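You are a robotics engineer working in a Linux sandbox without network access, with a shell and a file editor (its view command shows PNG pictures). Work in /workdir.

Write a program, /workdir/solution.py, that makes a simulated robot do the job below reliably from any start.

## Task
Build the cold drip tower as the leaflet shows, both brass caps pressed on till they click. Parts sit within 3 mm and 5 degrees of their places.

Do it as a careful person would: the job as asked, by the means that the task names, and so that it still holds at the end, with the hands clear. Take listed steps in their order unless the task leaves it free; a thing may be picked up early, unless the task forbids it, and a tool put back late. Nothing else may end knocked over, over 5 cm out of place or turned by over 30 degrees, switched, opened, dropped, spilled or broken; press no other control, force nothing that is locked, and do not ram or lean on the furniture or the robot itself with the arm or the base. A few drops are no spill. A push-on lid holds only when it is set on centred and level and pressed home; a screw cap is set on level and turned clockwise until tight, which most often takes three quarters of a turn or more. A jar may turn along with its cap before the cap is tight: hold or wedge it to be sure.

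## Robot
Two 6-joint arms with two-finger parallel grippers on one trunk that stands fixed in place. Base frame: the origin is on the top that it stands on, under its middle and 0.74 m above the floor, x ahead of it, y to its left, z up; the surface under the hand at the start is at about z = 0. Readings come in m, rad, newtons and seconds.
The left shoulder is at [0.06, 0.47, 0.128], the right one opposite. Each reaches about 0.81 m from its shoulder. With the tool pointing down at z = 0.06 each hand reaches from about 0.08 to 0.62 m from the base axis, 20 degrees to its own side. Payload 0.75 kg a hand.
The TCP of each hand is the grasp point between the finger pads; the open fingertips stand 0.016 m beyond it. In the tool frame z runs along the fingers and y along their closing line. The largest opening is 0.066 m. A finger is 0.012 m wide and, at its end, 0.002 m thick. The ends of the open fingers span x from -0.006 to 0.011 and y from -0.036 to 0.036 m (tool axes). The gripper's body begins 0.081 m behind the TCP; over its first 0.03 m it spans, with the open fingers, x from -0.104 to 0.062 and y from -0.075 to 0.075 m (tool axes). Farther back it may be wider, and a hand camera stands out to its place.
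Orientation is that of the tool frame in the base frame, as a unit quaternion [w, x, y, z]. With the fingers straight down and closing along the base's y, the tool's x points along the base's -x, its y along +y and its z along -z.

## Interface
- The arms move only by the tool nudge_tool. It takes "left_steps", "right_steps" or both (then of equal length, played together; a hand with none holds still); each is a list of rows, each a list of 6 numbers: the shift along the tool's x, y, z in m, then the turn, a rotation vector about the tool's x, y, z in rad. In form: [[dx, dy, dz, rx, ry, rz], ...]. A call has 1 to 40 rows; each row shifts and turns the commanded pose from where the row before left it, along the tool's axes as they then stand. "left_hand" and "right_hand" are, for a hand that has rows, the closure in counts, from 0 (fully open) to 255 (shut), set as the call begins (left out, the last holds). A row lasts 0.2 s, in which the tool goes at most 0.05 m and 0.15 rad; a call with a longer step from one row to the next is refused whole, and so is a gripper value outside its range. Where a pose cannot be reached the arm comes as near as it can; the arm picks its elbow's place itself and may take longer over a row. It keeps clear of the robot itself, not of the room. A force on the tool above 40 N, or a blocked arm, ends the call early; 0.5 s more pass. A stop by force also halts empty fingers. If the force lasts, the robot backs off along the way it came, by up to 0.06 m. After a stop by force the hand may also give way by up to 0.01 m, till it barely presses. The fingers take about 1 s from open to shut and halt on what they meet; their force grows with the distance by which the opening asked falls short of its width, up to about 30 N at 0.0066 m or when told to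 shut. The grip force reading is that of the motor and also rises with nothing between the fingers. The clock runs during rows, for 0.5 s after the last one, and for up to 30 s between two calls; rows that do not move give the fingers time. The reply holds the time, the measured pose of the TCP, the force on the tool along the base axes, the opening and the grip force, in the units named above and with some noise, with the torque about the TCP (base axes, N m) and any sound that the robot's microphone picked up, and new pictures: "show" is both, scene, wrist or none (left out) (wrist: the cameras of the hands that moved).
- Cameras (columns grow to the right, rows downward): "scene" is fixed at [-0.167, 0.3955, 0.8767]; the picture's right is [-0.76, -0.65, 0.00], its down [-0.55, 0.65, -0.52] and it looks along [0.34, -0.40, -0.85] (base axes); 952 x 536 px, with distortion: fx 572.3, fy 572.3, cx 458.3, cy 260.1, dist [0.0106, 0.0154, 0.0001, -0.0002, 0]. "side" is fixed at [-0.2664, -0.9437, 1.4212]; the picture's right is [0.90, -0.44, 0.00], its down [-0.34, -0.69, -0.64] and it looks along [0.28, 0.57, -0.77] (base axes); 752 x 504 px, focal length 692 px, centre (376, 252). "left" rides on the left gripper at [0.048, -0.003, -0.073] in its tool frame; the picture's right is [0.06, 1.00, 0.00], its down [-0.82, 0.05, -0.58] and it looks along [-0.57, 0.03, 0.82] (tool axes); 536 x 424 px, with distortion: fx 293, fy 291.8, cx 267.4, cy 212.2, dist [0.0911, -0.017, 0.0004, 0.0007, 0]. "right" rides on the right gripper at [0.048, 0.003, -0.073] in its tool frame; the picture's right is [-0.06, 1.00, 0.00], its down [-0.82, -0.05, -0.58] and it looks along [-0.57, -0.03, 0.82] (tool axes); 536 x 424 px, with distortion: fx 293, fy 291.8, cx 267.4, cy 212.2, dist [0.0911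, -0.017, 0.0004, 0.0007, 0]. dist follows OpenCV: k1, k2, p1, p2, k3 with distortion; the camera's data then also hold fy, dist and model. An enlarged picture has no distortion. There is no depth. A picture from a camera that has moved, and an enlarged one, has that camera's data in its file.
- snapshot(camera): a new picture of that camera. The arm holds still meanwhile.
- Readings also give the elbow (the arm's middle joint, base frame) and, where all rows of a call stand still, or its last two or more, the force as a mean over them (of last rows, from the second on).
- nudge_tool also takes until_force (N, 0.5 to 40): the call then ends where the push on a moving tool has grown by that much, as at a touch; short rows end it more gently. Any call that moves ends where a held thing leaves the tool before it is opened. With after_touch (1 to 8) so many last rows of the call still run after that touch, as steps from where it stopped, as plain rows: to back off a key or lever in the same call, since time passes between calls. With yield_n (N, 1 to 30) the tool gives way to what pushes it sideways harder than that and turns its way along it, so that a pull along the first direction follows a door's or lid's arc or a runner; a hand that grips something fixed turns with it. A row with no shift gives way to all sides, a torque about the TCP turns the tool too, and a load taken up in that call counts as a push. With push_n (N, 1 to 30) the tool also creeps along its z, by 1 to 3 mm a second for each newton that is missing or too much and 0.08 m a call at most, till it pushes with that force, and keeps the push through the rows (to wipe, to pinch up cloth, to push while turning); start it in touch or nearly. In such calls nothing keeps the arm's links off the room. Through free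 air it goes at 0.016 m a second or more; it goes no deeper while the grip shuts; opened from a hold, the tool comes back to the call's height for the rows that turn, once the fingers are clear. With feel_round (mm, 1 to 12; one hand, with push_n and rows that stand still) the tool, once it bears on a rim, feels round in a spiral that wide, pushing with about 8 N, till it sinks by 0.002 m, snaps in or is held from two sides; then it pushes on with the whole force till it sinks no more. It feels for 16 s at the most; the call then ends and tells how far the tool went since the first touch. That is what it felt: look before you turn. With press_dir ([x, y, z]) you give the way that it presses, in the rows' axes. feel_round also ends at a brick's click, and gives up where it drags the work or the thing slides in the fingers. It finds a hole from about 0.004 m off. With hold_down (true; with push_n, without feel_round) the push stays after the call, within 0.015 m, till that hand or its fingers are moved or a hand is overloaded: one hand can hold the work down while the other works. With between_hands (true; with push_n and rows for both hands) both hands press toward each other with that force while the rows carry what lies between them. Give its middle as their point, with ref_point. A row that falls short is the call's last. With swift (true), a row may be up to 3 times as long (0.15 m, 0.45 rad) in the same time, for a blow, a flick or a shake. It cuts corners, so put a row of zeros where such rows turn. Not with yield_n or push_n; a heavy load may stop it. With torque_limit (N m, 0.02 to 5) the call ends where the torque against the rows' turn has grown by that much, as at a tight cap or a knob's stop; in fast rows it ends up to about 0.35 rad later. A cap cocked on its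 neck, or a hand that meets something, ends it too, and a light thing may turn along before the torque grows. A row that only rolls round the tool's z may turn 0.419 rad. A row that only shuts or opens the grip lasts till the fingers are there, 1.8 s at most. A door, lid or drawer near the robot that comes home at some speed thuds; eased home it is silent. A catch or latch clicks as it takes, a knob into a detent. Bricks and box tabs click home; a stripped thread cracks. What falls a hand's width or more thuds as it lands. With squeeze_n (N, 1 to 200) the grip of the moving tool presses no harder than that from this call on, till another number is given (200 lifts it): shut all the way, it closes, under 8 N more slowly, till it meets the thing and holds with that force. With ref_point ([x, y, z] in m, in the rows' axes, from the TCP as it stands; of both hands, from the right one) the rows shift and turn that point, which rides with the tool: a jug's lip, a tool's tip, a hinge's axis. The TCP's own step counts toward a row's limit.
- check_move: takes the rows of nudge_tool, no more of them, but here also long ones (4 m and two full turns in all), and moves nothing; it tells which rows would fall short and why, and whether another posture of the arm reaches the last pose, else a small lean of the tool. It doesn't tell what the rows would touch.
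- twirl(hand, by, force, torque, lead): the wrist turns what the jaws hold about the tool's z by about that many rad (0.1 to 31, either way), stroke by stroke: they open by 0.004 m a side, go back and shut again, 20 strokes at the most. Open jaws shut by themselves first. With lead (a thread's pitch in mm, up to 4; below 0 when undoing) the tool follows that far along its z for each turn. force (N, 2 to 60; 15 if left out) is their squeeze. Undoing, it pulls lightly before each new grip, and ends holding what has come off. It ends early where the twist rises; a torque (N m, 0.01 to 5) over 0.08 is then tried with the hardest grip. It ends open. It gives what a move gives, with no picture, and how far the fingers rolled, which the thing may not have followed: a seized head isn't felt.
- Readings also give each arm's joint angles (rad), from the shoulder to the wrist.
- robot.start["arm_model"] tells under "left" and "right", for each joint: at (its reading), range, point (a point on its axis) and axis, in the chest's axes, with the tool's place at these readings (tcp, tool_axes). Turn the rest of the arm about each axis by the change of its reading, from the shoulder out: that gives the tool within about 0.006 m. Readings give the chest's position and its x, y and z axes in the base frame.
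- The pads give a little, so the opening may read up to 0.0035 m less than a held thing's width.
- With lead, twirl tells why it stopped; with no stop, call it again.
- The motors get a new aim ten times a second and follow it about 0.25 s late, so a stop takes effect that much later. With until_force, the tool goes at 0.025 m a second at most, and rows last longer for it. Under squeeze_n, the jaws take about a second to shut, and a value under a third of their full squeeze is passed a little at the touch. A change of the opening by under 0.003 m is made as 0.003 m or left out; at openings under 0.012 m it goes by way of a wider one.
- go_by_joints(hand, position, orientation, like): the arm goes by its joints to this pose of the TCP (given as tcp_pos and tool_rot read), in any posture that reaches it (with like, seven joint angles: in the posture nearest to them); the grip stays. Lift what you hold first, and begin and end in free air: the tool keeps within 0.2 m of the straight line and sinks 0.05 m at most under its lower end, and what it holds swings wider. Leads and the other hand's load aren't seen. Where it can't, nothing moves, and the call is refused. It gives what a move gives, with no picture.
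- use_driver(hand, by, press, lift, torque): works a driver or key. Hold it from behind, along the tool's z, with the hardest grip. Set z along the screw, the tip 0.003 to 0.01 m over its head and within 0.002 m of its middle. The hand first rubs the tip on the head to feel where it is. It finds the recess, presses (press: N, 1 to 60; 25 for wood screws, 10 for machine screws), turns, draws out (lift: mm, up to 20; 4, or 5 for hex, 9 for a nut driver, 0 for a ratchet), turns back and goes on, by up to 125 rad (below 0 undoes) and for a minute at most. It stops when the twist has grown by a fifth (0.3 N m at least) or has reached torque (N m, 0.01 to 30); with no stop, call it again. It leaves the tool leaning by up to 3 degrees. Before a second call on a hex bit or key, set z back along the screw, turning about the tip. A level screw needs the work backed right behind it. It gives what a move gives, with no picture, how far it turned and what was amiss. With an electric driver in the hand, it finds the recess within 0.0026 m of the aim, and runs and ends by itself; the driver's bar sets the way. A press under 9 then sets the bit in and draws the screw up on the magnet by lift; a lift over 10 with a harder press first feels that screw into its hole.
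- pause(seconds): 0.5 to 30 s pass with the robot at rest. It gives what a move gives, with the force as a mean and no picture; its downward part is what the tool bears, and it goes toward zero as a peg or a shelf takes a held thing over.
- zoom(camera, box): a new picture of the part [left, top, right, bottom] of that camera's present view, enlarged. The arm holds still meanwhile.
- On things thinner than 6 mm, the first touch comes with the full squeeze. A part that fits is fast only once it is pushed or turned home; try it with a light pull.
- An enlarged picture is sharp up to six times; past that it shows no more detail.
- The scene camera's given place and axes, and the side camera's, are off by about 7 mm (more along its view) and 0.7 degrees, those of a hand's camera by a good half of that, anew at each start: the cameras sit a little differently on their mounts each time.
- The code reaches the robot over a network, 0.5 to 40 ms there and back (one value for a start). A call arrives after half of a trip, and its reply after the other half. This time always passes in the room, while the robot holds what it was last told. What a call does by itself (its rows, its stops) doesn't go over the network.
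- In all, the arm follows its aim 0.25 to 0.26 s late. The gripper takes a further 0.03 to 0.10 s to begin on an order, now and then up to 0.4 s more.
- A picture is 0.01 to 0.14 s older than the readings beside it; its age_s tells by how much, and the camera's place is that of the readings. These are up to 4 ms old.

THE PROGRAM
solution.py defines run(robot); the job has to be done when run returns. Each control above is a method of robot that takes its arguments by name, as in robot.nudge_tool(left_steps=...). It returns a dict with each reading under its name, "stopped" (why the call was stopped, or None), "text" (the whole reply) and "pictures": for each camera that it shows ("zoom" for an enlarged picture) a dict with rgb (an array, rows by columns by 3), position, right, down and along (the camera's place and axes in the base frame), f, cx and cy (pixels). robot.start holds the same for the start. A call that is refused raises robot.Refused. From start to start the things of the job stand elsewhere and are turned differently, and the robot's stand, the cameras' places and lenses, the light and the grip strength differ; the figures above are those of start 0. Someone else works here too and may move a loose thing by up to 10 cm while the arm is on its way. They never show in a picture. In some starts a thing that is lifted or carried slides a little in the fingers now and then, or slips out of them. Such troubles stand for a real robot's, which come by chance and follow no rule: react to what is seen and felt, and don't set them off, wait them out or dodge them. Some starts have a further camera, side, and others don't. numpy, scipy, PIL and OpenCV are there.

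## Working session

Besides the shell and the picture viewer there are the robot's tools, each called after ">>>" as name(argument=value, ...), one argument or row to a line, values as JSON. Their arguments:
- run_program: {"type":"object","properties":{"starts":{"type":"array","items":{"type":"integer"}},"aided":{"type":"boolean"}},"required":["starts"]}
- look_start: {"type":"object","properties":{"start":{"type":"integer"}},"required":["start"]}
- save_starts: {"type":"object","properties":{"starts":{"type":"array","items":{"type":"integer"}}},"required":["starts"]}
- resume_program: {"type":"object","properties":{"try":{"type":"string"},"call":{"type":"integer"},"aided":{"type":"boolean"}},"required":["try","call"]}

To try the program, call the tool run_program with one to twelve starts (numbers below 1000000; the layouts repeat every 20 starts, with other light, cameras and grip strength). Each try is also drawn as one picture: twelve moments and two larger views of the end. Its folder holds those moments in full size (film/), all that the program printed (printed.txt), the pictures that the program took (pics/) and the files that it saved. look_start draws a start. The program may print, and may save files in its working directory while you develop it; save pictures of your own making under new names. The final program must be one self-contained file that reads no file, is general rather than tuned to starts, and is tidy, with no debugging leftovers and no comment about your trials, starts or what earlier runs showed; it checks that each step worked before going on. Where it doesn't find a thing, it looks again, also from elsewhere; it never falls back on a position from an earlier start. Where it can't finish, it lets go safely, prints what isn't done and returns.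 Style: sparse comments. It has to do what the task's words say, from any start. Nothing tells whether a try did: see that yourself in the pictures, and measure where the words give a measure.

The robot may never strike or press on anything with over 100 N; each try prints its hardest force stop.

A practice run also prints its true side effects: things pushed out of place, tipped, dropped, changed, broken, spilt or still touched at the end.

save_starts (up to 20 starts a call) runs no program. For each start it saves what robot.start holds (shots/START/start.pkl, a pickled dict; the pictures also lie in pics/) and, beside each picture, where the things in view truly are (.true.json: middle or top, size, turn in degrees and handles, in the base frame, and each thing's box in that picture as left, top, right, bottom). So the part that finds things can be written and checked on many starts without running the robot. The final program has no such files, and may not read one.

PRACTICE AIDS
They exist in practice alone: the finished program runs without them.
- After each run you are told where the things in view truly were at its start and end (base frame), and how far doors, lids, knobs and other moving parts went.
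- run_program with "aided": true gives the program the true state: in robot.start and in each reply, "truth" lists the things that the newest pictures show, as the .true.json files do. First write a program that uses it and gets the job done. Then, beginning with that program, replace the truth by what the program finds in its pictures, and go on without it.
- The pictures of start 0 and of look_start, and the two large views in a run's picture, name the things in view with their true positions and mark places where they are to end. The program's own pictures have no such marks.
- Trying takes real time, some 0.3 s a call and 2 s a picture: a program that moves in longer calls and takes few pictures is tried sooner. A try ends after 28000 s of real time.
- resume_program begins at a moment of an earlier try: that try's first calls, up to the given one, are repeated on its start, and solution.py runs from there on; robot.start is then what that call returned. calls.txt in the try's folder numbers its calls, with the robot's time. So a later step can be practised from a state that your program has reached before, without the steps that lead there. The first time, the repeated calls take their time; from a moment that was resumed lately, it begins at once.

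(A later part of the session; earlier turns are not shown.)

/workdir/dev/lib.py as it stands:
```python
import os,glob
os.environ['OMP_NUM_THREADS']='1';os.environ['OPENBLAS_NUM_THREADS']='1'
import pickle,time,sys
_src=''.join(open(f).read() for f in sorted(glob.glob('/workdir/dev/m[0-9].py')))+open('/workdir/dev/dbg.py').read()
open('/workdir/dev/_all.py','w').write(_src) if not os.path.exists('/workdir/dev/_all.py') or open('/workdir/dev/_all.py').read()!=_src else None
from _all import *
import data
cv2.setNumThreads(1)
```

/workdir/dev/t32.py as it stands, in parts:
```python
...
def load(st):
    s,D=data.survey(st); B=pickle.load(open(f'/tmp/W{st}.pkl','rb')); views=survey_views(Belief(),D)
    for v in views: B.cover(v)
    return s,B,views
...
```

View /workdir/runs/033_start120/film.png

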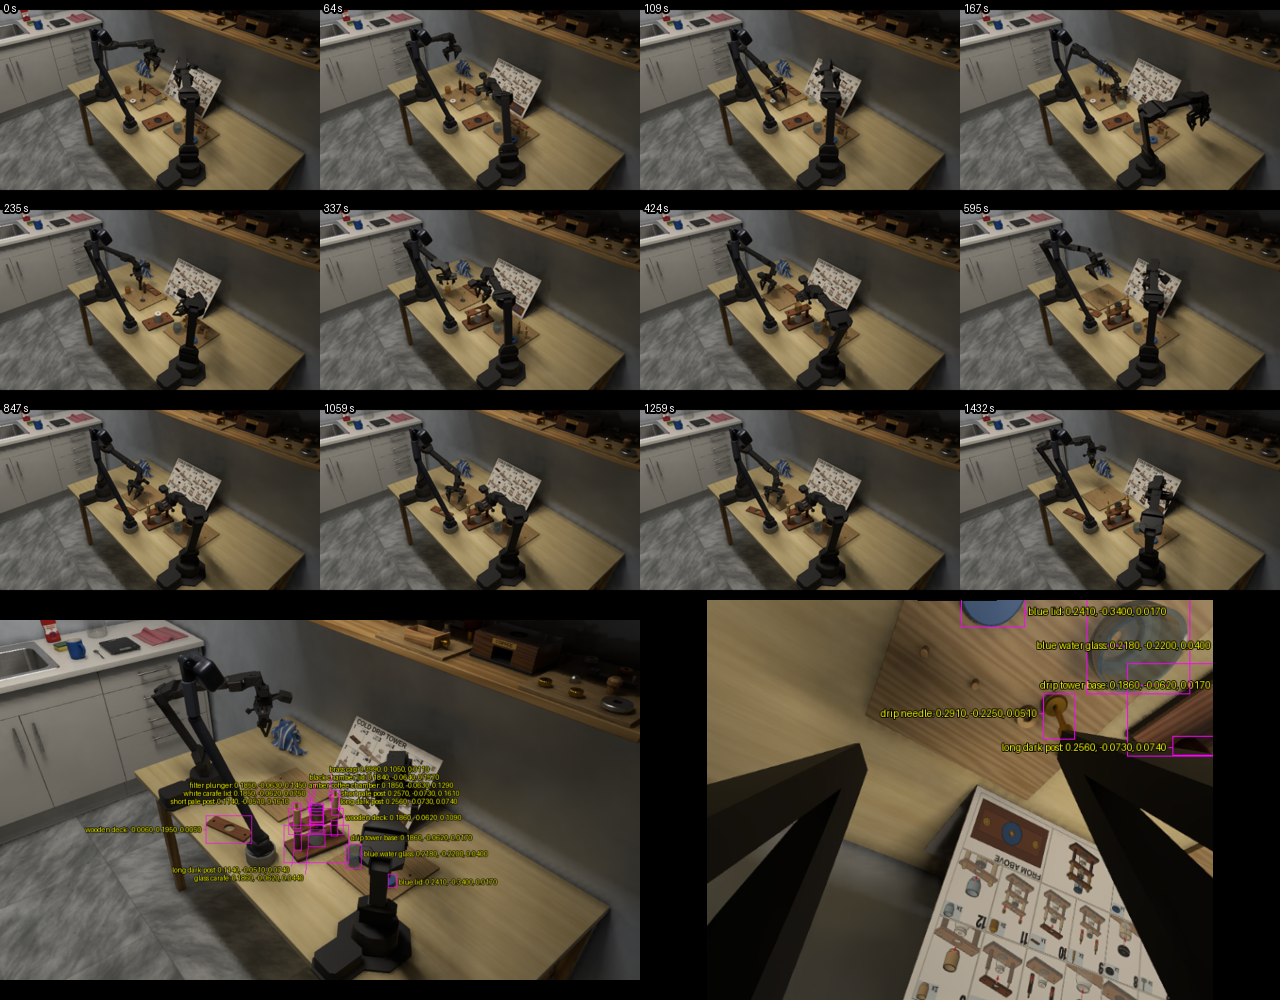

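```bash
cd /workdir; cp solution.py dev/final_033.py; ls runs/033_start120 runs/033_start120/film; cat runs/033_start120/printed.txt; grep -n -i "stop\|left the tool\|thud" runs/033_start120/calls.txt | cut -c1-220 | head -20; sed -n 1,5p runs/033_start120/calls.txt | cut -c1-250
```

```text
runs/033_start120:
calls.txt
film
film.png
pics
printed.txt
solution.py

runs/033_start120/film:
00_0s.png
01_64s.png
02_109s.png
03_167s.png
04_235s.png
05_337s.png
06_424s.png
07_595s.png
08_847s.png
09_1059s.png
10_1259s.png
11_1432s.png
carafe: the move was cut short: stopped in row 5 (right hand): the held thing left the tool; the commanded pose is now the measured one
deck: the move was cut short: stopped in row 38 (right hand): the held thing left the tool; the commanded pose is now the measured one
deck: the hand does not get to the deck
deck: there is no way to take it
deck: the deck is not where it was
Not in place: deck, cap, cap, glass, needle, blue lid
1 0.8 s go_by_joints
2 1.5 s go_by_joints
3 5.5 s nudge_tool
4 5.5 s snapshot
5 5.5 s snapshot
```

```bash
cd /workdir; cat dev/build.py; cat dev/m8*.py 2>/dev/null | head -150; ls dev; ls runs/033_start120/pics | wc -l; awk '{print $2}' runs/033_start120/calls.txt | sed -n '395,735p' | tr '\n' ' '
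```

```text
import sys,glob
o=dict(RESUME=None,LAST=99,KEEP=True,DROP=0,KINDS=None,SHOVE=()); o.update({a.split('=')[0]:eval(a.split('=',1)[1]) for a in sys.argv[1:]})
src=''.join(open(f).read() for f in sorted(glob.glob('/workdir/dev/m[0-9].py')))
open('/workdir/dev/live.py','w').write(src+''.join(f'\n{k}={v!r}' for k,v in o.items())+open('/workdir/dev/hooks.py').read())
open('/workdir/solution.py','w').write('''import os,sys
os.environ['OMP_NUM_THREADS']=os.environ['OPENBLAS_NUM_THREADS']='1'
def run(robot):
    import shutil; shutil.copy('/workdir/dev/live.py','live.py'); sys.path.insert(0,os.getcwd())
    import live; live.run(robot)
''')
_all.py
bak1
bak2
bak3
bak4
build.py
colours.pkl
data.py
dbg.py
e1.py
e2.py
e3.py
e4.py
e5.py
e5b.py
e6.py
final_033.py
hooks.py
kin.py
lib.py
live.py
m1.py
m2.py
m3.py
m4.py
m5.py
m6.py
m7.py
old_m6.txt
plot.py
t1.py
t10.py
t11.py
t12.py
t13.py
t14.py
t15.py
t16.py
t17.py
t18.py
t19.py
t2.py
t20.py
t21.py
t22.py
t23.py
t24.py
t25.py
t26.py
t27.py
t28.py
t29.py
t3.py
t30.py
t31.py
t32.py
t33.py
t34.py
t35.py
t36.py
t4.py
t40.py
t41.py
t42.py
t43.py
t44.py
t45.py
t46.py
t47.py
t48.py
t49.py
t5.py
t50.py
t51.py
t52.py
t53.py
t54.py
t55.py
t56.py
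t57.py
t58.py
t59.py
t6.py
t60.py
t61.py
t62.py
t63.py
t64.py
t65.py
t66.py
t67.py
t68.py
t69.py
t7.py
t70.py
t71.py
t72.py
t73.py
t74.py
t75.py
t76.py
t77.py
t78.py
t79.py
t8.py
t9.py
vis0.py
582
709.7 709.7 711.7 712.6 713.5 714.4 716.8 719.3 720.6 722.9 726.8 726.8 731.4 731.4 734.8 734.8 737.2 737.2 739.2 739.2 742.3 742.3 745.3 745.3 748.6 748.6 751.3 751.3 753.5 753.5 755.2 755.2 777.2 777.2 779.6 779.6 781.6 782.5 784.8 787.3 788.6 791.0 795.3 795.3 800.1 800.1 803.5 803.5 806.0 806.0 808.5 808.6 811.4 811.4 815.5 815.5 819.6 819.6 821.8 821.8 824.1 824.2 826.4 826.4 847.0 847.0 849.4 849.4 851.3 853.6 856.2 857.5 859.8 863.5 863.5 868.1 868.1 871.2 871.2 873.4 873.4 876.0 876.0 879.3 879.3 882.9 882.9 886.6 886.6 889.1 889.1 891.3 891.3 892.8 892.8 912.7 912.7 915.1 915.1 916.9 917.9 918.8 921.1 923.6 924.9 927.3 931.6 931.6 936.1 936.1 939.5 939.5 941.9 941.9 944.4 944.4 947.3 947.3 950.7 950.7 954.3 954.3 956.3 956.3 958.8 958.8 960.5 960.5 980.0 980.0 982.6 982.6 984.6 985.5 986.3 987.0 988.4 992.5 1001.3 1003.2 1007.6 1007.6 1012.2 1012.2 1015.5 1015.5 1018.1 1018.1 1020.7 1020.7 1023.9 1023.9 1026.9 1026.9 1030.5 1030.5 1033.2 1033.2 1035.4 1035.4 1037.4 1037.5 1058.7 1058.7 1060.8 1060.8 1062.8 1065.1 1067.6 1068.9 1071.5 1074.2 1074.2 1078.3 1078.3 1081.5 1081.5 1084.0 1084.0 1086.5 1086.5 1089.5 1089.5 1093.1 1093.1 1096.9 1096.9 1099.1 1099.1 1101.1 1101.1 1103.0 1103.0 1123.1 1123.1 1125.3 1125.3 1127.3 1129.6 1132.1 1133.4 1136.2 1144.7 1147.6 1147.6 1152.0 1152.0 1155.6 1155.6 1157.8 1157.8 1160.3 1160.3 1163.3 1163.3 1166.4 1166.4 1169.8 1169.8 1172.2 1172.2 1174.4 1174.4 1176.3 1176.3 1194.7 1194.7 1197.2 1197.2 1199.1 1201.4 1203.9 1205.2 1207.8 1211.7 1211.7 1215.9 1215.9 1219.2 1219.2 1221.4 1221.4 1224.0 1224.0 1227.0 1227.0 1230.2 1230.2 1233.7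 1233.7 1236.2 1236.2 1238.7 1238.7 1240.3 1240.3 1259.2 1259.2 1261.3 1261.3 1262.9 1266.5 1269.6 1269.6 1274.2 1274.2 1276.8 1276.8 1279.2 1279.2 1281.5 1281.5 1283.8 1283.8 1287.6 1287.6 1290.9 1290.9 1293.6 1293.6 1295.8 1295.8 1297.5 1297.5 1313.8 1313.8 1315.9 1315.9 1317.9 1320.2 1322.7 1324.0 1326.7 1335.4 1338.1 1338.1 1342.6 1342.6 1345.5 1345.5 1347.9 1347.9 1350.5 1350.5 1353.3 1353.3 1357.3 1357.3 1361.5 1361.5 1364.0 1364.0 1366.2 1366.2 1368.0 1368.1 1386.9 1386.9 1389.3 1389.3 1391.3 1393.6 1396.1 1397.4 1400.2 1403.8 1406.8 1406.8 1409.9 1409.9 1411.7 1411.7 1416.2 1419.0 1419.0 1422.8 1422.8 1426.0 1426.0 1427.2 1432.2 
```

```bash
cd /workdir; cat dev/hooks.py; cd dev; python3 build.py LAST=10; cd ..; cat solution.py
```

```text
# ---- development hooks
import pickle,time,os,traceback
_L=open('log.txt','w'); _N=[0]
def log(*a): print(*a,file=_L,flush=True)
def f1(v,k=1e3): return '['+' '.join(f'{x*k:.1f}' for x in np.ravel(v))+']'
class Spy:
    def __init__(s,r): s.r=r; s.start=r.start; s.n=0; s.Refused=r.Refused
    def __getattr__(s,name):
        def f(**k):
            s.n+=1; r=getattr(s.r,name)(**k)
            snd=[l for l in r.get('text','').split('\n') if any(w in l.lower() for w in ('sound','click','thud','heard','left the','slip','out of reach'))]
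            if snd or r.get('stopped'): log('   !!',s.n,name,r.get('stopped'),snd,*[r.get(h+'_joint angles') for h in SIDE if h+' hand out' in r.get('text','')])
            return r
        return f
def wrap(cls,name,before=None,after=None):
    f=getattr(cls,name)
    def g(self,*a,**k):
        if before: before(self,*a,**k)
        r=f(self,*a,**k)
        if after: after(self,r,*a,**k)
        return r
    setattr(cls,name,g)
def _look(self,views,hands,doubts=()):
    _N[0]+=1; cur=getattr(self,'cur',None); txt=''
    ims=[]
    for v in views:
        im=(255*(cv2.resize(np.ascontiguousarray(v.rgb[:,:,::-1]),None,fx=1.5,fy=1.5,interpolation=cv2.INTER_CUBIC)/255.)**0.7).astype(np.uint8)
        for s in self.seen:
            if s.view is v:
                for p in (s.u+.5)*1.5-.5: cv2.circle(im,(int(p[0]*8),int(p[1]*8)),5,(0,255,0) if s.support>0.25 else (0,0,255),-1,cv2.LINE_AA,3)
        ims.append(im)
    cv2.imwrite(f'l{_N[0]:03d}.jpg',np.hstack(ims),[1,88])
    if KEEP: pickle.dump((self.x,self.P,self.span,self.things,[(v.hand,cv2.imencode('.png',v.rgb)[1],v.f,v.centre,v.stance,v.whole[::1].tobytes() if 0 else None) for v in views]),open(f'l{_N[0]:03d}.pkl','wb'))
    for h,a in self.arms.items():
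        if a.load:
            H=self.where(a.load); txt+=f' inhand {f1(H[:3,3])} ax {f1(H[:3,2],57.3)}'
            if cur is not None: E=self.offset(h,self.seat(cur)); txt+=f' off {f1(E[:3,3])} {f1(E[:2,2],57.3)}' if norm(E[:2,3])<0.03 else ''
    log(f'  look {_N[0]} c{self.robot.n} t{self.reply["clock"]:.0f}',txt,' '.join(f'{s.view.hand[0]}:{s.thing.kind.replace(" ","")[:6]}{s.support:.2f}' for s in self.seen if s.support<0.25 or (cur is not None and s.thing.kind==cur.kind)))
wrap(Rig,'look',after=_look)
def _steer(self,r,hand,seat,h,*a,**k): E=self.offset(hand,seat); log(f'   {"stir" if a else "steer"} {f1(h)} {f1(a) if a else ""} -> {f1(E[:3,3])} {f1(E[:2,2],57.3)} F {f1(self.reply[hand+"_ft_force"],1)}')
wrap(Job,'steer',after=_steer); wrap(Job,'stir',after=_steer)
wrap(Job,'rescan',before=lambda s,*a:log(' RESCAN',s.missing()),after=lambda s,r,*a:log(' rescanned; missing',s.missing(),[(t.kind,f1(s.where(t)[:3,3]),round(lean(s.where(t)))) for t in s.loose()]))
wrap(Job,'survey',after=lambda s,r,l:log('missing',s.missing(),'base',f1(s.where(s.base)[:3,3]),[(t.kind,f1(s.where(t)[:3,3]),round(lean(s.where(t)))) for t in s.loose() if lean(s.where(t))>3]))
def _take(self,hand,thing,G): log(f' take {hand} {thing.kind} at {f1(self.where(thing)[:3,3])} lean {lean(self.where(thing)):.0f} tilt {np.arccos(np.clip(-G[2,2],-1,1)):.2f}')
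wrap(Job,'take',before=_take)
wrap(Job,'free',before=lambda s,t:log(' FREE',t.kind,f1(s.where(t)[:3,3]),f1(s.where(t)[:3,2],1)))
wrap(Job,'approach',before=lambda s,h,t,G,o:o==0 and log('  shove from',h,f1(apply(s.where(t)@G,np.array([.0035,0,.016]))),f1((s.where(t)@G)[:3,2],1)))
wrap(Job,'attach',after=lambda s,r,h,t: log(f'  gripped width {s.arms[h].opening*1e3:.1f} force {s.reply[h+"_finger_force"]} inhand {f1(s.where(t)[:3,3])} ax {f1(s.where(t)[:3,2],57.3)}'))
def _fill(self,slot):
    if getattr(self,'cur',None) is not slot:
        self.cur=slot; r=self.robot; self.robot=None; seen=self.seen; self.seen=[]; rep=self.reply; self.reply={k:v for k,v in rep.items() if k!='pictures'}
        pickle.dump((self,_N[0]),open(f'state{self.slots.index(slot)}.pkl','wb')); self.robot=r; self.seen=seen
        log(f'FILL {self.slots.index(slot)} {slot.kind} call {r.n} cpu {time.process_time():.0f}')
    if self.slots.index(slot)>=LAST: raise StopIteration
wrap(Job,'fill',before=_fill)
def sup(s,t):
    S=[x for x in s.seen if x.thing is t]; return np.average([x.support for x in S],weights=[len(x.X) for x in S]) if S else -1
def _sits(s,r,slot,t):
    E=inv(s.seat(slot))@s.where(t)
    if norm(E[:3,3])<0.04: log(' SITS',r,slot.kind,f1(E[:3,3]),round(lean(E),1),f'{sup(s,t):.2f}')
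wrap(Job,'sits',after=_sits)
wrap(Job,'review',after=lambda s,r:log('REVIEW',r,' '.join(f'{x.kind[:5]}{sup(s,x.thing):.2f}' for x in s.slots if x.thing)))
wrap(Job,'press',after=lambda s,r,h,seat:log('   pressed',s.clicked,f1(s.offset(h,seat)[:3,3])))
wrap(Job,'lookout',after=lambda s,r,*a:r is None and log('  NO LOOKOUT'))
def _finder(name):
    wrap(Job,name,after=lambda s,r,t,*a:hasattr(s,'slots') and log('   ',name,t.kind,f'{r[0]:.2f}',r[1] is not None and (f1(r[1][:3,3]),round(lean(r[1])))))
_finder('find'); _finder('probe')
wrap(Job,'centre',after=lambda s,r,h,slot:log('   centred',f1(s.offset(h,s.where(s.base)@pose(slot.spot))[:3,3])))
wrap(Job,'review',after=lambda s,r:log('FINAL',' '.join(f'{x.kind[:5]}{f1(s.where(x.thing)[:2,3]-apply(s.where(s.base),x.spot)[:2])}' for x in s.slots if x.thing and not x.spot[0])))
def _glide(self,r,hand,T,*a,**k):
    g=gap(self.tcp(hand),T)
    if not self.arms[hand].load and norm(g[:3])>1.5*MM: log('    glide gap',f1(g[:3]),f1(g[3:],57.3),'F',f1(self.reply[hand+'_ft_force'],1),'dq',f1(self.solve(hand,T)-self.arms[hand].q),'q',f1(self.arms[hand].q,1),'cmd-q',f1(self.arms[hand].aim-self.arms[hand].q))
wrap(Rig,'glide',after=_glide)
_send=Rig.send; _D=dict(done=set(),at=None)
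def _plan(self,hand,thing):
    r=_D.setdefault('rng',np.random.default_rng(int(abs(self.where(self.base)[0,3])*1e7))); k=self.slots.index(self.cur)
    _D['at']=int(r.uniform(2,32)) if k not in _D['done'] and r.uniform()<DROP and (not KINDS or thing.kind in KINDS) else None; _D['done'].add(k)
wrap(Job,'attach',after=lambda s,r,h,t:_plan(s,h,t))
wrap(Job,'insert',before=lambda s,*a:_D.update(at=None))
def _drop(self,rows,rest=1,**o):
    for h,r in rows.items():
        if _D['at'] is not None and self.arms[h].load:
            if _D['at']<len(r):
                k=_D['at']; _D['at']=None; t=self.arms[h].load
                if k: _send(self,{h:r[:k]},rest=0)
                log('  DROP',t.kind,f1((self.tcp(h)@self.where(t))[:3,3]),'call',self.robot.n)
                _send(self,{h:r[k:k+1]},rest=2,**jaws(h,min(self.arms[h].opening+6*MM,OPEN))); self.relax(h); raise Trouble('dropped')
            _D['at']-=len(r)
    return _send(self,rows,rest,**o)
Rig.send=_drop
_choose=Job.choose; _S=set()
def _ch(self,slot,parts):
    if slot.kind in SHOVE and id(slot) not in _S: _S.add(id(slot)); return None
    return _choose(self,slot,parts)
Job.choose=_ch
_shoves=Job.shoves
def _sh(self,t):
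    O=list(_shoves(self,t))
    if O: c,h,G,k=min(O,key=first); log('  shove',len(O),f'{c:.1f}',h,'middle',f1(apply(self.where(t),t.shape.middle)),'stroke',f1(k))
    return O
Job.shoves=_sh
_init=Trouble.__init__
def _tr(self,msg): _init(self,msg); log('  TROUBLE',msg[:110])
Trouble.__init__=_tr
_run=run
def run(robot):
    cv2.setNumThreads(1)
    if RESUME:
        def init(job,spy):
            old,_N[0]=pickle.load(open(RESUME[0],'rb')); job.__dict__.update(old.__dict__); job.robot=spy; spy.n=RESUME[1]; job.read(robot.start)
            for t in job.things: t.shape=SHAPES[t.kind]
            if len(RESUME)>2:
                for h in SIDE: job.relax(h)
            job.survey=lambda l:True; job.lay_out=lambda:old.slots
        def getstate(job): return {k:v for k,v in job.__dict__.items() if k not in ('survey','lay_out')}
        Job.__init__=init; Job.__getstate__=getstate
    try: _run(Spy(robot))
    except StopIteration: pass
    except Exception: log(traceback.format_exc()); print(traceback.format_exc()[-300:])
import os,sys
os.environ['OMP_NUM_THREADS']=os.environ['OPENBLAS_NUM_THREADS']='1'
def run(robot):
    import shutil; shutil.copy('/workdir/dev/live.py','live.py'); sys.path.insert(0,os.getcwd())
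    import live; live.run(robot)
```

>>> run_program(
  starts=[120],
)

```text
start 120: the program ran to its end; ended at 397 s after 264 calls; force stops 0; side effects: none; picture: runs/034_start120/film.png
truly, at the start (base frame, m): drip tower base middle [0.186, -0.062, 0.017], turned -9.0 degrees; long dark post middle [0.318, 0.33, 0.064], turned -90.0 degrees; short pale post middle [0.318, -0.31, 0.057], turned -90.0 degrees; wooden deck middle [0.386, 0.265, 0.015], turned -90.0 degrees; long dark post middle [0.318, 0.27, 0.064], turned -90.0 degrees; short pale post middle [0.318, -0.37, 0.057], turned -90.0 degrees; wooden deck middle [0.384, -0.233, 0.015], turned 88.0 degrees; glass carafe middle [0.327, 0.099, 0.037], turned 5.0 degrees; white carafe lid middle [0.176, 0.228, 0.017], turned 79.0 degrees; amber coffee chamber middle [0.212, 0.351, 0.037], turned 123.0 degrees; filter plunger middle [0.244, 0.196, 0.037], turned -97.0 degrees; black chamber lid middle [0.124, 0.298, 0.007], turned -166.0 degrees; blue water glass middle [0.218, -0.22, 0.04], turned -90.0 degrees; drip needle middle [0.291, -0.225, 0.051], turned -32.0 degrees; blue lid middle [0.241, -0.34, 0.017], turned -90.0 degrees; brass cap middle [0.399, 0.105, 0.011], turned 115.0 degrees
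truly, at the end (base frame, m): drip tower base middle [0.186, -0.062, 0.017], turned -9.0 degrees; long dark post middle [0.257, -0.073, 0.074], turned -142.0 degrees; short pale post middle [0.114, -0.051, 0.161], turned 42.0 degrees; wooden deck middle [0.386, 0.265, 0.015], turned -90.0 degrees; long dark post middle [0.115, -0.051, 0.074], turned 99.0 degrees; short pale post middle [0.257, -0.072, 0.161], turned -47.0 degrees; wooden deck middle [0.186, -0.062, 0.109], turned 172.0 degrees; glass carafe middle [0.186, -0.063, 0.044], turned -34.0 degrees; white carafe lid middle [0.187, -0.063, 0.075], turned 92.0 degrees; amber coffee chamber middle [0.186, -0.063, 0.129], turned -55.0 degrees; filter plunger middle [0.186, -0.063, 0.145], turned -107.0 degrees; black chamber lid middle [0.185, -0.063, 0.157], turned -107.0 degrees; blue water glass middle [0.218, -0.22, 0.04], turned -90.0 degrees; drip needle middle [0.291, -0.225, 0.051], turned -32.0 degrees; blue lid middle [0.241, -0.34, 0.017], turned -90.0 degrees; brass cap middle [0.399, 0.105, 0.011], turned 115.0 degrees
```

```bash
cd /workdir; ls runs/033_start120/pics | sed -n '200,340p' | tr '\n' ' '; echo; sed -n '280,400p' runs/033_start120/calls.txt | awk '{printf "%s:%s:%s ", $1,$2,substr($4,1,4)}'; cat runs/033_start120/pics/$(ls runs/033_start120/pics | grep json | sed -n 100p)
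```

```text
276_right.png 285_left.json 285_left.png 286_right.json 286_right.png 289_left.json 289_left.png 291_left.json 291_left.png 297_left.json 297_left.png 298_right.json 298_right.png 301_left.json 301_left.png 302_right.json 302_right.png 307_left.json 307_left.png 308_right.json 308_right.png 313_left.json 313_left.png 314_right.json 314_right.png 316_right.json 316_right.png 318_right.json 318_right.png 325_left.json 325_left.png 326_right.json 326_right.png 329_left.json 329_left.png 330_right.json 330_right.png 336_left.json 336_left.png 337_right.json 337_right.png 339_right.json 339_right.png 341_right.json 341_right.png 348_left.json 348_left.png 349_right.json 349_right.png 352_left.json 352_left.png 353_right.json 353_right.png 359_left.json 359_left.png 360_right.json 360_right.png 363_left.json 363_left.png 365_left.json 365_left.png 370_left.json 370_left.png 372_left.json 372_left.png 377_left.json 377_left.png 381_right.json 381_right.png 383_right.json 383_right.png 396_right.json 396_right.png 398_right.json 398_right.png 400_right.json 400_right.png 402_right.json 402_right.png 404_right.json 404_right.png 406_right.json 406_right.png 408_right.json 408_right.png 410_right.json 410_right.png 412_right.json 412_right.png 414_right.json 414_right.png 416_right.json 416_right.png 420_right.json 420_right.png 422_right.json 422_right.png 424_right.json 424_right.png 426_right.json 426_right.png 430_right.json 430_right.png 432_right.json 432_right.png 434_right.json 434_right.png 436_left.json 436_left.png 439_left.json 439_left.png 449_left.json 449_left.png 451_left.json 451_left.png 453_left.json 453_left.png 455_left.json 455_left.png 457_left.json 457_left.png 459_left.json 459_left.png 461_left.json 461_left.png 464_left.json 464_left.png 466_left.json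 466_left.png 468_left.json 468_left.png 470_left.json 470_left.png 472_left.json 472_left.png 474_left.json 474_left.png 483_left.json 483_left.png 485_left.json 485_left.png 
280:460.0:nudg 281:460.0:snap 282:462.4:nudg 283:462.4:snap 284:464.5:nudg 285:466.4:nudg 286:468.1:nudg 287:470.4:nudg 288:474.6:nudg 289:474.6:snap 290:474.6:snap 291:477.3:nudg 292:478.4:nudg 293:478.4:snap 294:478.5:snap 295:480.4:nudg 296:481.6:nudg 297:482.7:nudg 298:483.8:nudg 299:485.7:nudg 300:485.7:snap 301:485.8:snap 302:491.0:nudg 303:491.0:snap 304:493.4:nudg 305:493.4:snap 306:495.5:nudg 307:497.2:nudg 308:499.1:nudg 309:501.1:nudg 310:507.8:nudg 311:507.8:snap 312:507.8:snap 313:510.2:nudg 314:511.3:nudg 315:511.3:snap 316:511.4:snap 317:513.1:nudg 318:514.2:nudg 319:515.3:nudg 320:516.4:nudg 321:518.3:nudg 322:518.4:snap 323:518.4:snap 324:528.1:nudg 325:528.1:snap 326:530.5:nudg 327:530.5:snap 328:532.8:nudg 329:533.7:nudg 330:535.6:nudg 331:537.5:nudg 332:537.5:snap 333:542.9:nudg 334:542.9:snap 335:545.4:nudg 336:546.7:nudg 337:547.8:nudg 338:549.7:nudg 339:549.7:snap 340:553.8:nudg 341:560.8:nudg 342:560.8:snap 343:563.0:nudg 344:563.0:snap 345:565.1:nudg 346:566.8:nudg 347:568.7:nudg 348:572.6:nudg 349:581.1:nudg 350:581.9:go_b 351:583.4:nudg 352:584.7:nudg 353:586.0:nudg 354:594.6:nudg 355:596.5:nudg 356:596.5:snap 357:601.3:nudg 358:601.3:snap 359:604.2:nudg 360:604.2:snap 361:606.7:nudg 362:606.7:snap 363:609.2:nudg 364:609.2:snap 365:612.3:nudg 366:612.3:snap 367:615.5:nudg 368:615.5:snap 369:619.0:nudg 370:619.0:snap 371:621.2:nudg 372:621.2:snap 373:623.7:nudg 374:623.8:snap 375:625.5:nudg 376:625.5:snap 377:638.2:nudg 378:646.0:nudg 379:646.0:snap 380:653.3:nudg 381:653.3:snap 382:656.5:nudg 383:656.5:snap 384:661.2:nudg 385:661.2:snap 386:673.7:nudg 387:678.5:nudg 388:678.5:snap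 389:682.1:nudg 390:682.1:snap 391:685.3:nudg 392:685.3:snap 393:707.3:nudg 394:707.3:snap 395:709.7:nudg 396:709.7:snap 397:711.7:nudg 398:712.6:nudg 399:713.5:nudg 400:714.4:nudg {"position": [0.1723, -0.156, 0.2513], "right": [-0.9742, 0.1939, 0.1152], "down": [0.1542, 0.1998, 0.9677], "along": [0.1646, 0.9605, -0.2246], "f": 293.0, "cx": 267.4, "cy": 212.2, "fy": 291.8, "dist": [0.0911, -0.017, 0.0004, 0.0007, 0], "model": "radial", "age_s": 0.049}
```

```bash
cd /workdir/dev; python3 build.py LAST=11 "RESUME=('/workdir/runs/034_start120/state10.pkl',353,1)"; tail -5 ../runs/034_start120/log.txt | cut -c1-200
```

```text
   steer [-1.5]  -> [-1.1 1.2 0.1] [0.4 -0.1] F [2.1 0.9 7.4]
    glide gap [0.2 0.2 -1.5] [-0.4 0.5 -0.4] F [-0.6 0.6 -3.3] dq [-1.9 4.3 0.2 3.4 2.0 6.3] q [1.1 -0.1 1.7 0.5 1.3 -1.2] cmd-q [-4.2 -33.1 -21.7 5.1 11.7 1.4]
  look 52 c264 t397  l:palepo0.65 r:palepo0.76
 SITS True pale post [-0.4 0.3 0.2] 0.0 0.71
FILL 10 deck call 264 cpu 72
```

>>> resume_program(
  try="033_start120",
  call=353,
)

```text
start 120: the program ran to its end; ended at 1490 s after 428 calls; force stops 0; side effects: none; picture: runs/035_start120/film.png
truly, at the start (base frame, m): drip tower base middle [0.186, -0.062, 0.017], turned -9.0 degrees; long dark post middle [0.318, 0.33, 0.064], turned -90.0 degrees; short pale post middle [0.318, -0.31, 0.057], turned -90.0 degrees; wooden deck middle [0.386, 0.265, 0.015], turned -90.0 degrees; long dark post middle [0.318, 0.27, 0.064], turned -90.0 degrees; short pale post middle [0.318, -0.37, 0.057], turned -90.0 degrees; wooden deck middle [0.384, -0.233, 0.015], turned 88.0 degrees; glass carafe middle [0.327, 0.099, 0.037], turned 5.0 degrees; white carafe lid middle [0.176, 0.228, 0.017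], turned 79.0 degrees; amber coffee chamber middle [0.212, 0.351, 0.037], turned 123.0 degrees; filter plunger middle [0.244, 0.196, 0.037], turned -97.0 degrees; black chamber lid middle [0.124, 0.298, 0.007], turned -166.0 degrees; blue water glass middle [0.218, -0.22, 0.04], turned -90.0 degrees; drip needle middle [0.291, -0.225, 0.051], turned -32.0 degrees; blue lid middle [0.241, -0.34, 0.017], turned -90.0 degrees; brass cap middle [0.399, 0.105, 0.011], turned 115.0 degrees
truly, at the end (base frame, m): drip tower base middle [0.186, -0.062, 0.017], turned -9.0 degrees; long dark post middle [0.256, -0.073, 0.074], turned -153.0 degrees; short pale post middle [0.114, -0.051, 0.161], turned 30.0 degrees; wooden deck middle [-0.048, 0.197, 0.005], turned -90.0 degrees; long dark post middle [0.114, -0.051, 0.074], turned 119.0 degrees; short pale post middle [0.257, -0.073, 0.161], turned -37.0 degrees; wooden deck middle [0.186, -0.062, 0.109], turned 171.0 degrees; glass carafe middle [0.186, -0.062, 0.044], turned -67.0 degrees; white carafe lid middle [0.185, -0.062, 0.075], turned 86.0 degrees; amber coffee chamber middle [0.185, -0.063, 0.129], turned -50.0 degrees; filter plunger middle [0.185, -0.063, 0.145], turned -103.0 degrees; black chamber lid middle [0.184, -0.064, 0.157], turned -102.0 degrees; blue water glass middle [0.218, -0.22, 0.04], turned -90.0 degrees; drip needle middle [0.291, -0.225, 0.051], turned -32.0 degrees; blue lid middle [0.241, -0.34, 0.017], turned -90.0 degrees; brass cap middle [0.399, 0.105, 0.011], turned 115.0 degrees
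deck: the deck is not where it was
deck: the deck is not where it was
Not in place: deck, cap, cap, glass, needle, blue lid
```

```bash
cd /workdir; grep -v "^  look" runs/035_start120/log.txt | cut -c1-260 | head -70; ls runs/035_start120/film
```

```text
 take left deck at [387.8 263.5 9.7] lean 0 tilt 0.50
  TROUBLE the deck is not where it was
    glide gap [-2.1 0.5 -2.8] [0.1 0.3 -0.2] F [0.7 -0.1 -3.6] dq [0.3 0.2 8.8 -0.4 -1.9 -4.2] q [0.2 -0.0 1.9 0.6 1.2 -1.6] cmd-q [-1.2 -33.2 -15.4 0.5 2.0 2.2]
 RESCAN ['deck']
    probe deck 0.00 ('[183.3 -63.3 166.2]', 14)
    find deck 1.08 ('[103.9 152.4 1.3]', 1)
 rescanned; missing [] [('blue lid', '[242.2 -341.5 9.7]', 1), ('glass', '[218.9 -221.9 10.6]', 1), ('needle', '[292.4 -226.7 10.6]', 0), ('cap', '[327.5 -173.5 10.3]', 0), ('cap', '[400.6 103.7 0.0]', 0), ('deck', '[103.3 152.0 0.1]', 0)]
 FREE deck [103.3 152.0 0.1] [-0.0 -0.0 1.0]
  shove 34 30.6 left middle [103.3 152.0 5.1] stroke [-15.0 26.0 0.0]
  shove from left [152.4 67.1 7.2] [-0.4 -0.0 -0.9]
 RESCAN ['deck']
    probe deck 0.00 ('[180.9 -62.2 169.5]', 13)
    find deck 1.14 ('[93.5 175.5 1.1]', 1)
 rescanned; missing [] [('blue lid', '[242.2 -341.5 9.8]', 1), ('glass', '[218.8 -221.9 10.7]', 1), ('needle', '[292.4 -226.7 10.6]', 0), ('cap', '[327.4 -173.7 10.4]', 0), ('cap', '[400.7 103.7 0.3]', 1), ('deck', '[93.2 174.9 -0.0]', 0)]
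 FREE deck [93.2 174.9 -0.0] [-0.0 -0.0 1.0]
  shove 40 30.6 left middle [93.2 174.9 5.0] stroke [-7.8 29.0 0.0]
  shove from left [118.1 82.2 7.0] [-0.4 -0.0 -0.9]
    glide gap [1.0 -0.4 1.9] [0.0 -0.1 0.2] F [1.6 -5.0 -1.1] dq [-1.9 -2.9 -3.8 -2.2 5.4 5.5] q [1.2 0.3 1.9 0.5 1.1 0.9] cmd-q [-2.7 -37.1 1.3 3.5 0.6 0.7]
 RESCAN ['deck']
    probe deck 0.00 ('[183.3 -63.3 184.5]', 9)
    find deck 1.12 ('[87.2 200.2 0.5]', 1)
 rescanned; missing [] [('blue lid', '[242.1 -341.5 9.8]', 1), ('glass', '[218.6 -221.8 10.7]', 0), ('needle', '[292.3 -226.8 10.6]', 0), ('cap', '[327.5 -173.7 10.2]', 0), ('cap', '[400.6 103.8 0.2]', 1), ('deck', '[87.2 200.1 0.0]', 0)]
 FREE deck [87.2 200.1 0.0] [-0.0 -0.0 1.0]
  shove 46 30.5 left middle [87.2 200.1 5.0] stroke [-0.0 -30.0 0.0]
  shove from left [87.2 300.0 7.1] [-0.3 0.2 -0.9]
    glide gap [-1.7 2.5 -0.4] [0.4 0.1 0.2] F [-1.7 3.8 0.5] dq [1.8 -2.5 7.5 1.5 0.7 4.4] q [1.2 0.0 2.4 0.3 1.1 0.4] cmd-q [0.5 1.6 -10.9 2.7 6.1 4.4]
 RESCAN ['deck']
    probe deck 0.00 ('[182.6 -66.8 188.6]', 13)
    find deck 1.11 ('[85.1 178.1 0.3]', 1)
 rescanned; missing [] [('blue lid', '[242.1 -341.5 9.9]', 1), ('glass', '[218.5 -221.9 10.7]', 0), ('needle', '[292.3 -226.8 10.5]', 0), ('cap', '[327.4 -173.8 10.3]', 0), ('cap', '[400.7 103.8 0.3]', 1), ('deck', '[85.2 178.2 0.1]', 0)]
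 FREE deck [85.2 178.2 0.1] [-0.0 0.0 1.0]
  shove 42 30.6 left middle [85.1 178.2 5.1] stroke [-29.0 -7.8 0.0]
  shove from left [120.0 187.5 7.1] [-0.4 0.0 -0.9]
    glide gap [-0.6 1.4 -1.4] [-0.1 0.4 0.1] F [-0.8 -0.2 -3.3] dq [-3.8 -0.7 8.3 6.5 -3.7 -7.5] q [1.1 0.0 2.1 0.4 1.2 0.9] cmd-q [-5.3 -30.9 -10.7 1.1 3.3 -1.7]
 RESCAN ['deck']
    probe deck 0.00 ('[182.6 -66.7 183.8]', 12)
    find deck 1.16 ('[59.6 169.1 0.7]', 0)
 rescanned; missing [] [('blue lid', '[242.1 -341.5 9.9]', 1), ('glass', '[218.5 -221.9 10.8]', 1), ('needle', '[292.4 -226.8 10.6]', 0), ('cap', '[327.4 -173.9 10.3]', 0), ('cap', '[400.7 103.8 0.3]', 1), ('deck', '[59.7 169.4 0.2]', 0)]
 FREE deck [59.7 169.4 0.2] [-0.0 0.0 1.0]
  shove 48 30.7 left middle [59.7 169.4 5.2] stroke [-21.2 21.2 0.0]
  shove from left [113.5 115.7 7.3] [-0.4 0.0 -0.9]
  TROUBLE the deck is not where it was
    glide gap [-0.2 1.2 -1.4] [-0.1 0.2 -0.2] F [1.0 -0.5 -2.8] dq [-2.6 -1.8 7.8 4.0 -4.2 -8.1] q [1.3 0.1 1.8 0.3 1.3 1.2] cmd-q [0.5 -36.7 -13.0 -3.3 3.9 0.9]
 RESCAN ['deck']
    probe deck 0.00 ('[183.9 -57.7 187.8]', 13)
    find deck 1.18 ('[59.0 168.9 -0.3]', 1)
 rescanned; missing [] [('blue lid', '[242.0 -341.5 10.0]', 1), ('glass', '[218.4 -221.9 10.8]', 1), ('needle', '[292.2 -226.7 10.6]', 0), ('cap', '[327.4 -173.9 10.3]', 0), ('cap', '[400.6 103.8 0.2]', 1), ('deck', '[59.7 169.3 0.0]', 0)]
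 FREE deck [59.7 169.3 0.0] [-0.0 -0.0 1.0]
  shove 48 30.8 left middle [59.7 169.3 5.0] stroke [-21.2 21.2 0.0]
  shove from left [113.5 115.6 7.1] [-0.3 -0.2 -0.9]
    glide gap [0.8 1.5 -1.5] [0.3 0.2 0.4] F [-0.5 0.1 -3.1] dq [-5.0 1.7 3.8 1.1 0.2 2.4] q [1.1 -0.0 2.2 0.5 1.0 1.3] cmd-q [-4.1 -31.7 -14.6 -6.6 6.8 6.3]
 RESCAN ['deck']
    probe deck 0.00 ('[177.8 -66.2 196.3]', 8)
    find deck 1.09 ('[51.1 167.3 0.3]', 1)
 rescanned; missing [] [('blue lid', '[241.9 -341.5 10.0]', 1), ('glass', '[218.4 -221.8 10.7]', 1), ('needle', '[292.1 -226.8 10.6]', 0), ('cap', '[327.3 -174.0 10.2]', 0), ('cap', '[400.6 103.9 0.3]', 1), ('deck', '[51.4 166.9 0.1]', 0)]
 FREE deck [51.4 166.9 0.1] [-0.0 -0.0 1.0]
  shove 51 31.3 left middle [51.4 166.9 5.1] stroke [-15.0 26.0 0.0]
  shove from left [100.3 82.0 7.2] [-0.7 0.0 -0.7]
    glide gap [-1.2 -1.0 0.1] [-0.2 0.2 -0.0] F [-0.3 0.1 -2.8] dq [2.2 1.0 -0.1 4.9 -1.3 -0.6] q [1.0 0.3 1.7 0.6 1.6 -2.3] cmd-q [1.4 -40.6 -14.2 -1.9 4.2 3.6]
 RESCAN ['deck']
    probe deck 0.00 ('[183.6 -62.1 190.7]', 16)
    find deck 1.17 ('[45.0 190.7 -0.2]', 2)
 rescanned; missing [] [('blue lid', '[241.7 -341.6 10.2]', 1), ('glass', '[218.4 -221.9 10.9]', 1), ('needle', '[292.2 -226.7 10.4]', 0), ('cap', '[327.3 -174.1 10.2]', 0), ('cap', '[400.6 103.8 0.2]', 1), ('deck', '[45.3 190.4 0.1]', 0)]
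 FREE deck [45.3 190.4 0.1] [-0.0 0.0 1.0]
  shove 52 31.0 left middle [45.3 190.4 5.1] stroke [-21.2 21.2 0.0]
  shove from left [94.8 141.0 7.2] [-0.3 -0.2 -0.9]
    glide gap [0.5 1.4 -1.0] [0.3 0.0 0.5] F [1.1 -0.3 1.9] dq [-2.2 -0.5 4.3 -1.0 -2.2 7.4] q [1.2 0.1 2.2 0.6 0.9 1.3] cmd-q [2.7 -0.9 4.9 1.1 -3.2 2.4]
    glide gap [-0.2 0.0 1.5] [-0.1 -0.1 -0.1] F [1.9 -3.3 -1.6] dq [1.3 -5.5 -0.4 -3.9 2.8 4.7] q [1.2 0.1 2.3 0.6 0.7 1.3] cmd-q [6.0 -33.1 3.3 -4.4 -1.5 9.3]
    glide gap [-0.6 0.8 -1.6] [0.1 0.2 0.0] F [-0.4 -1.4 -2.8] dq [-0.6 2.7 3.9 3.4 -1.9 -3.0] q [1.2 -0.1 2.3 0.5 1.0 1.3] cmd-q [-0.3 -27.3 -17.7 -3.8 9.7 4.3]
 RESCAN ['deck']
00_0s.png
01_64s.png
02_109s.png
03_167s.png
04_235s.png
05_337s.png
06_470s.png
07_663s.png
08_918s.png
09_1108s.png
10_1306s.png
11_1490s.png
```

View /workdir/runs/033_start120/film/07_595s.png

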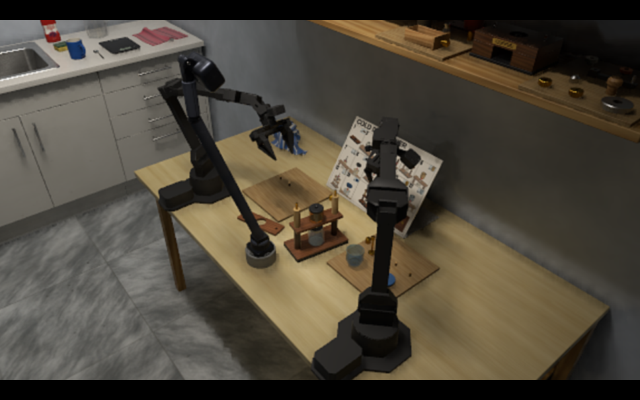

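```bash
cd /workdir/dev; cat t77.py; echo ------; cat t78.py; echo -----; sed -n 1,30p t40.py; python3 - <<'E'
import pickle
s=pickle.load(open('/workdir/shots/0/start.pkl','rb'))
for j in s['arm_model']['left']['joints'] if 'joints' in s['arm_model']['left'] else s['arm_model']['left'].items(): print(j)
E
grep -h "left the tool" ../runs/0[12]*/log.txt ../runs/03[12]*/log.txt | grep '!!' | sed 's/.*stopped in row \([0-9]*\).*/\1/' | cut -c1-4 | sort -n | tr '\n' ' '
```

```text
# parts that fell and rolled till they touch
from t44 import *
def setup(rng):
    st=rng.integers(20,40); J=Fake(pickle.load(open(f'/tmp/W{st}.pkl','rb'))); J.slots=J.lay_out()
    k=rng.choice([k for k,s in enumerate(J.slots) if 'lid' not in s.kind and s.kind!='deck'])
    for s in J.slots[:k]:
        t=J.loose([s.kind])[0]; J.set(t,inv(J.where(J.base))@J.seat(s),jiggle(t,1,1),J.base); s.thing=t
    s=J.slots[k]; ts=J.loose([s.kind]); t=ts[rng.integers(len(ts))]
    for o in ts:
        if o is not t: o.kind='x'+o.kind
    return st,J,s,t
def rolled(J,t,rng):
    sh=t.shape; p0=apply(J.where(t),sh.middle); b=J.where(J.base)[:3,3]
    for _ in range(500):
        a=rng.uniform(0,6.3); Rm=about(2,a)@about(1,np.pi/2+{'plunger':np.radians(18),'needle':np.radians(4.5)}.get(t.kind,0))
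        p=(p0 if rng.uniform()<.7 else p0+(b-p0)*rng.uniform())+rng.normal(0,.03,3)
        T=pose(p*[1,1,0],Rm)@pose(-sh.middle); T=shifted(T,UP*(-apply(T,sh.skin)[:,2].min()))
        if J.room(apply(T,sh.middle)[None]*[1,1,0]+UP*5*MM,0,t)[0]<0: T=shifted(T,UP*10*MM)
        def ok(T): return J.air(t,shifted(T,UP*2*MM))>0.3*MM and J.room(apply(T,sh.skin)+UP*2*MM,0,t).min()>0
        if not ok(T): continue
        d=about(2,a+np.pi/2*rng.choice([-1,1]))[:,0]
        for k in range(40):
            if not ok(shifted(T,d*2*MM)): return T
            T=shifted(T,d*2*MM)
            if T[2,3]>0 and apply(T,sh.skin)[:,2].min()>5*MM and J.room(apply(T,sh.middle)[None]*[1,1,0]+UP*5*MM,0,t)[0]>0: break
if __name__=='__main__':
  for n in range(int(sys.argv[1]),int(sys.argv[2])):
    rng=np.random.default_rng(n); st,J,s,t=setup(rng); T=rolled(J,t,rng)
    if T is None: continue
    J.set(t,T,jiggle(t,1,1)); t0=time.time()
    r=J.choose(s,[t]); r='d' if r and r[-1] is None else 's' if r else 'X'
    if r=='X':
        O=[o for o in J.shoves(t) if np.isfinite(o[0])]; r=f'P{len(O)}' if O else 'X'
    print(n,st,t.kind,r,(apply(T,t.shape.middle)*1e3).round(),(apply(inv(J.where(J.base))@T,t.shape.middle)*1e3).round(),round(time.time()-t0),flush=True)
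------
from t77 import *
for n in map(int,sys.argv[1:]):
    rng=np.random.default_rng(n); st,J,s,t=setup(rng); T=rolled(J,t,rng); J.set(t,T,jiggle(t,1,1)); t0=time.time(); out=''
    for k in range(4):
        O=sorted(J.shoves(t),key=first)
        if not O: out+=' X'; break
        c,h,G,k=O[0]; k=k/norm(k)*max(x for x in (.03,.06,.1) if x<norm(k)+1e-6); T=shifted(T,k); J.set(t,T,jiggle(t,1,1))
        out+=f' {c:.1f}{h[0]}->{(apply(T,t.shape.middle)[:2]*1e3).round()}'
        r=J.choose(s,[t])
        if r: out+=' d' if r[-1] is None else ' s'; break
    print(n,t.kind,out,round(time.time()-t0),flush=True)
-----
from lib import *
import _all, types
sys.modules['live']=_all
def loadlook(run,n):
    x,P,span,things,vs=pickle.load(open(f'/workdir/runs/{run}/l{n:03d}.pkl','rb'))
    B=World(); B.x,B.prior,B.P,B.span,B.things=x,x.copy(),P,span,things
    for t in things: t.shape=SHAPES[t.kind]
    views=[]
    for h,png,f,c,stance,_ in vs:
        v=View(h,dict(rgb=cv2.imdecode(png,1),f=f,cx=c[0],cy=c[1]),stance)
        v.whole=cv2.erode((v.rgb.sum(-1)>0).astype(np.uint8),np.ones((9,9),np.uint8))>0
        B.cover(v); views.append(v)
    return B,views
def crop(B,v,thing,pad=10,size=800,things=None,dots=True,X=None):
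    s=B.sights([v],[thing],least=1)
    if not s: return np.zeros((size,size,3),np.uint8)
    u=s[0].u
    if X is not None: u=v.project(apply(inv(s[0].camera)@s[0].pose,np.array(X)))
    lo=u.min(0)-pad; hi=u.max(0)+pad; c=(lo+hi)/2; w=(hi-lo).max(); k=size/w
    M=np.array([[k,0,size/2-k*c[0]],[0,k,size/2-k*c[1]]])
    im=cv2.warpAffine(v.rgb[:,:,::-1],M,(size,size),flags=cv2.INTER_CUBIC)
    im=(255*(im/255.)**0.7).astype(np.uint8)
    if dots:
      for q in B.sights([v],things or [thing],least=1):
        for p in q.u@M[:,:2].T+M[:,2]: cv2.circle(im,(int(p[0]*8),int(p[1]*8)),8,(0,255,0),-1,cv2.LINE_AA,3)
    return im
if __name__=='__main__':
    ims=[]
    for n in (5,30):
        B,vs=loadlook('012_start27',n)
('at', [0.72676, 0.20124, 0.0, 1.34373, -0.00017, 1.6085, 0.72518])
('range', [[-3.05433, 3.05433], [-1.81514, 1.22173], [0.0, 0.0], [0.03491, 3.10669], [-3.05433, 3.05433], [-1.8326, 2.19911], [-3.05433, 3.05433]])
('point', [[0.06, 0.47, -0.048], [0.06, 0.47, 0.0], [0.06, 0.47, 0.0], [0.1484, 0.3914, 0.2821], [0.2979, 0.2586, 0.2872], [0.3726, 0.1921, 0.2898], [0.3717, 0.193, 0.1851]])
('axis', [[0.0, 0.0, -1.0], [0.6644, 0.7474, 0.0], [0.0, 0.0, 0.0], [0.6644, 0.7474, 0.0], [-0.7471, 0.6642, -0.0257], [0.6644, 0.7474, 0.0001], [0.0088, -0.008, 0.9999]])
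('slides', [False, False, False, False, False, False, False])
('tcp', [0.3709, 0.1937, 0.0901])
('tool_axes', [[-1.0, 0.0007, 0.008], [0.0008, 1.0, 0.008], [-0.008, 0.008, -0.9999]])
4 6 6 6 6 6 6 6 6 6 6 6 6 7 7 7 7 8 10 12 25 
```

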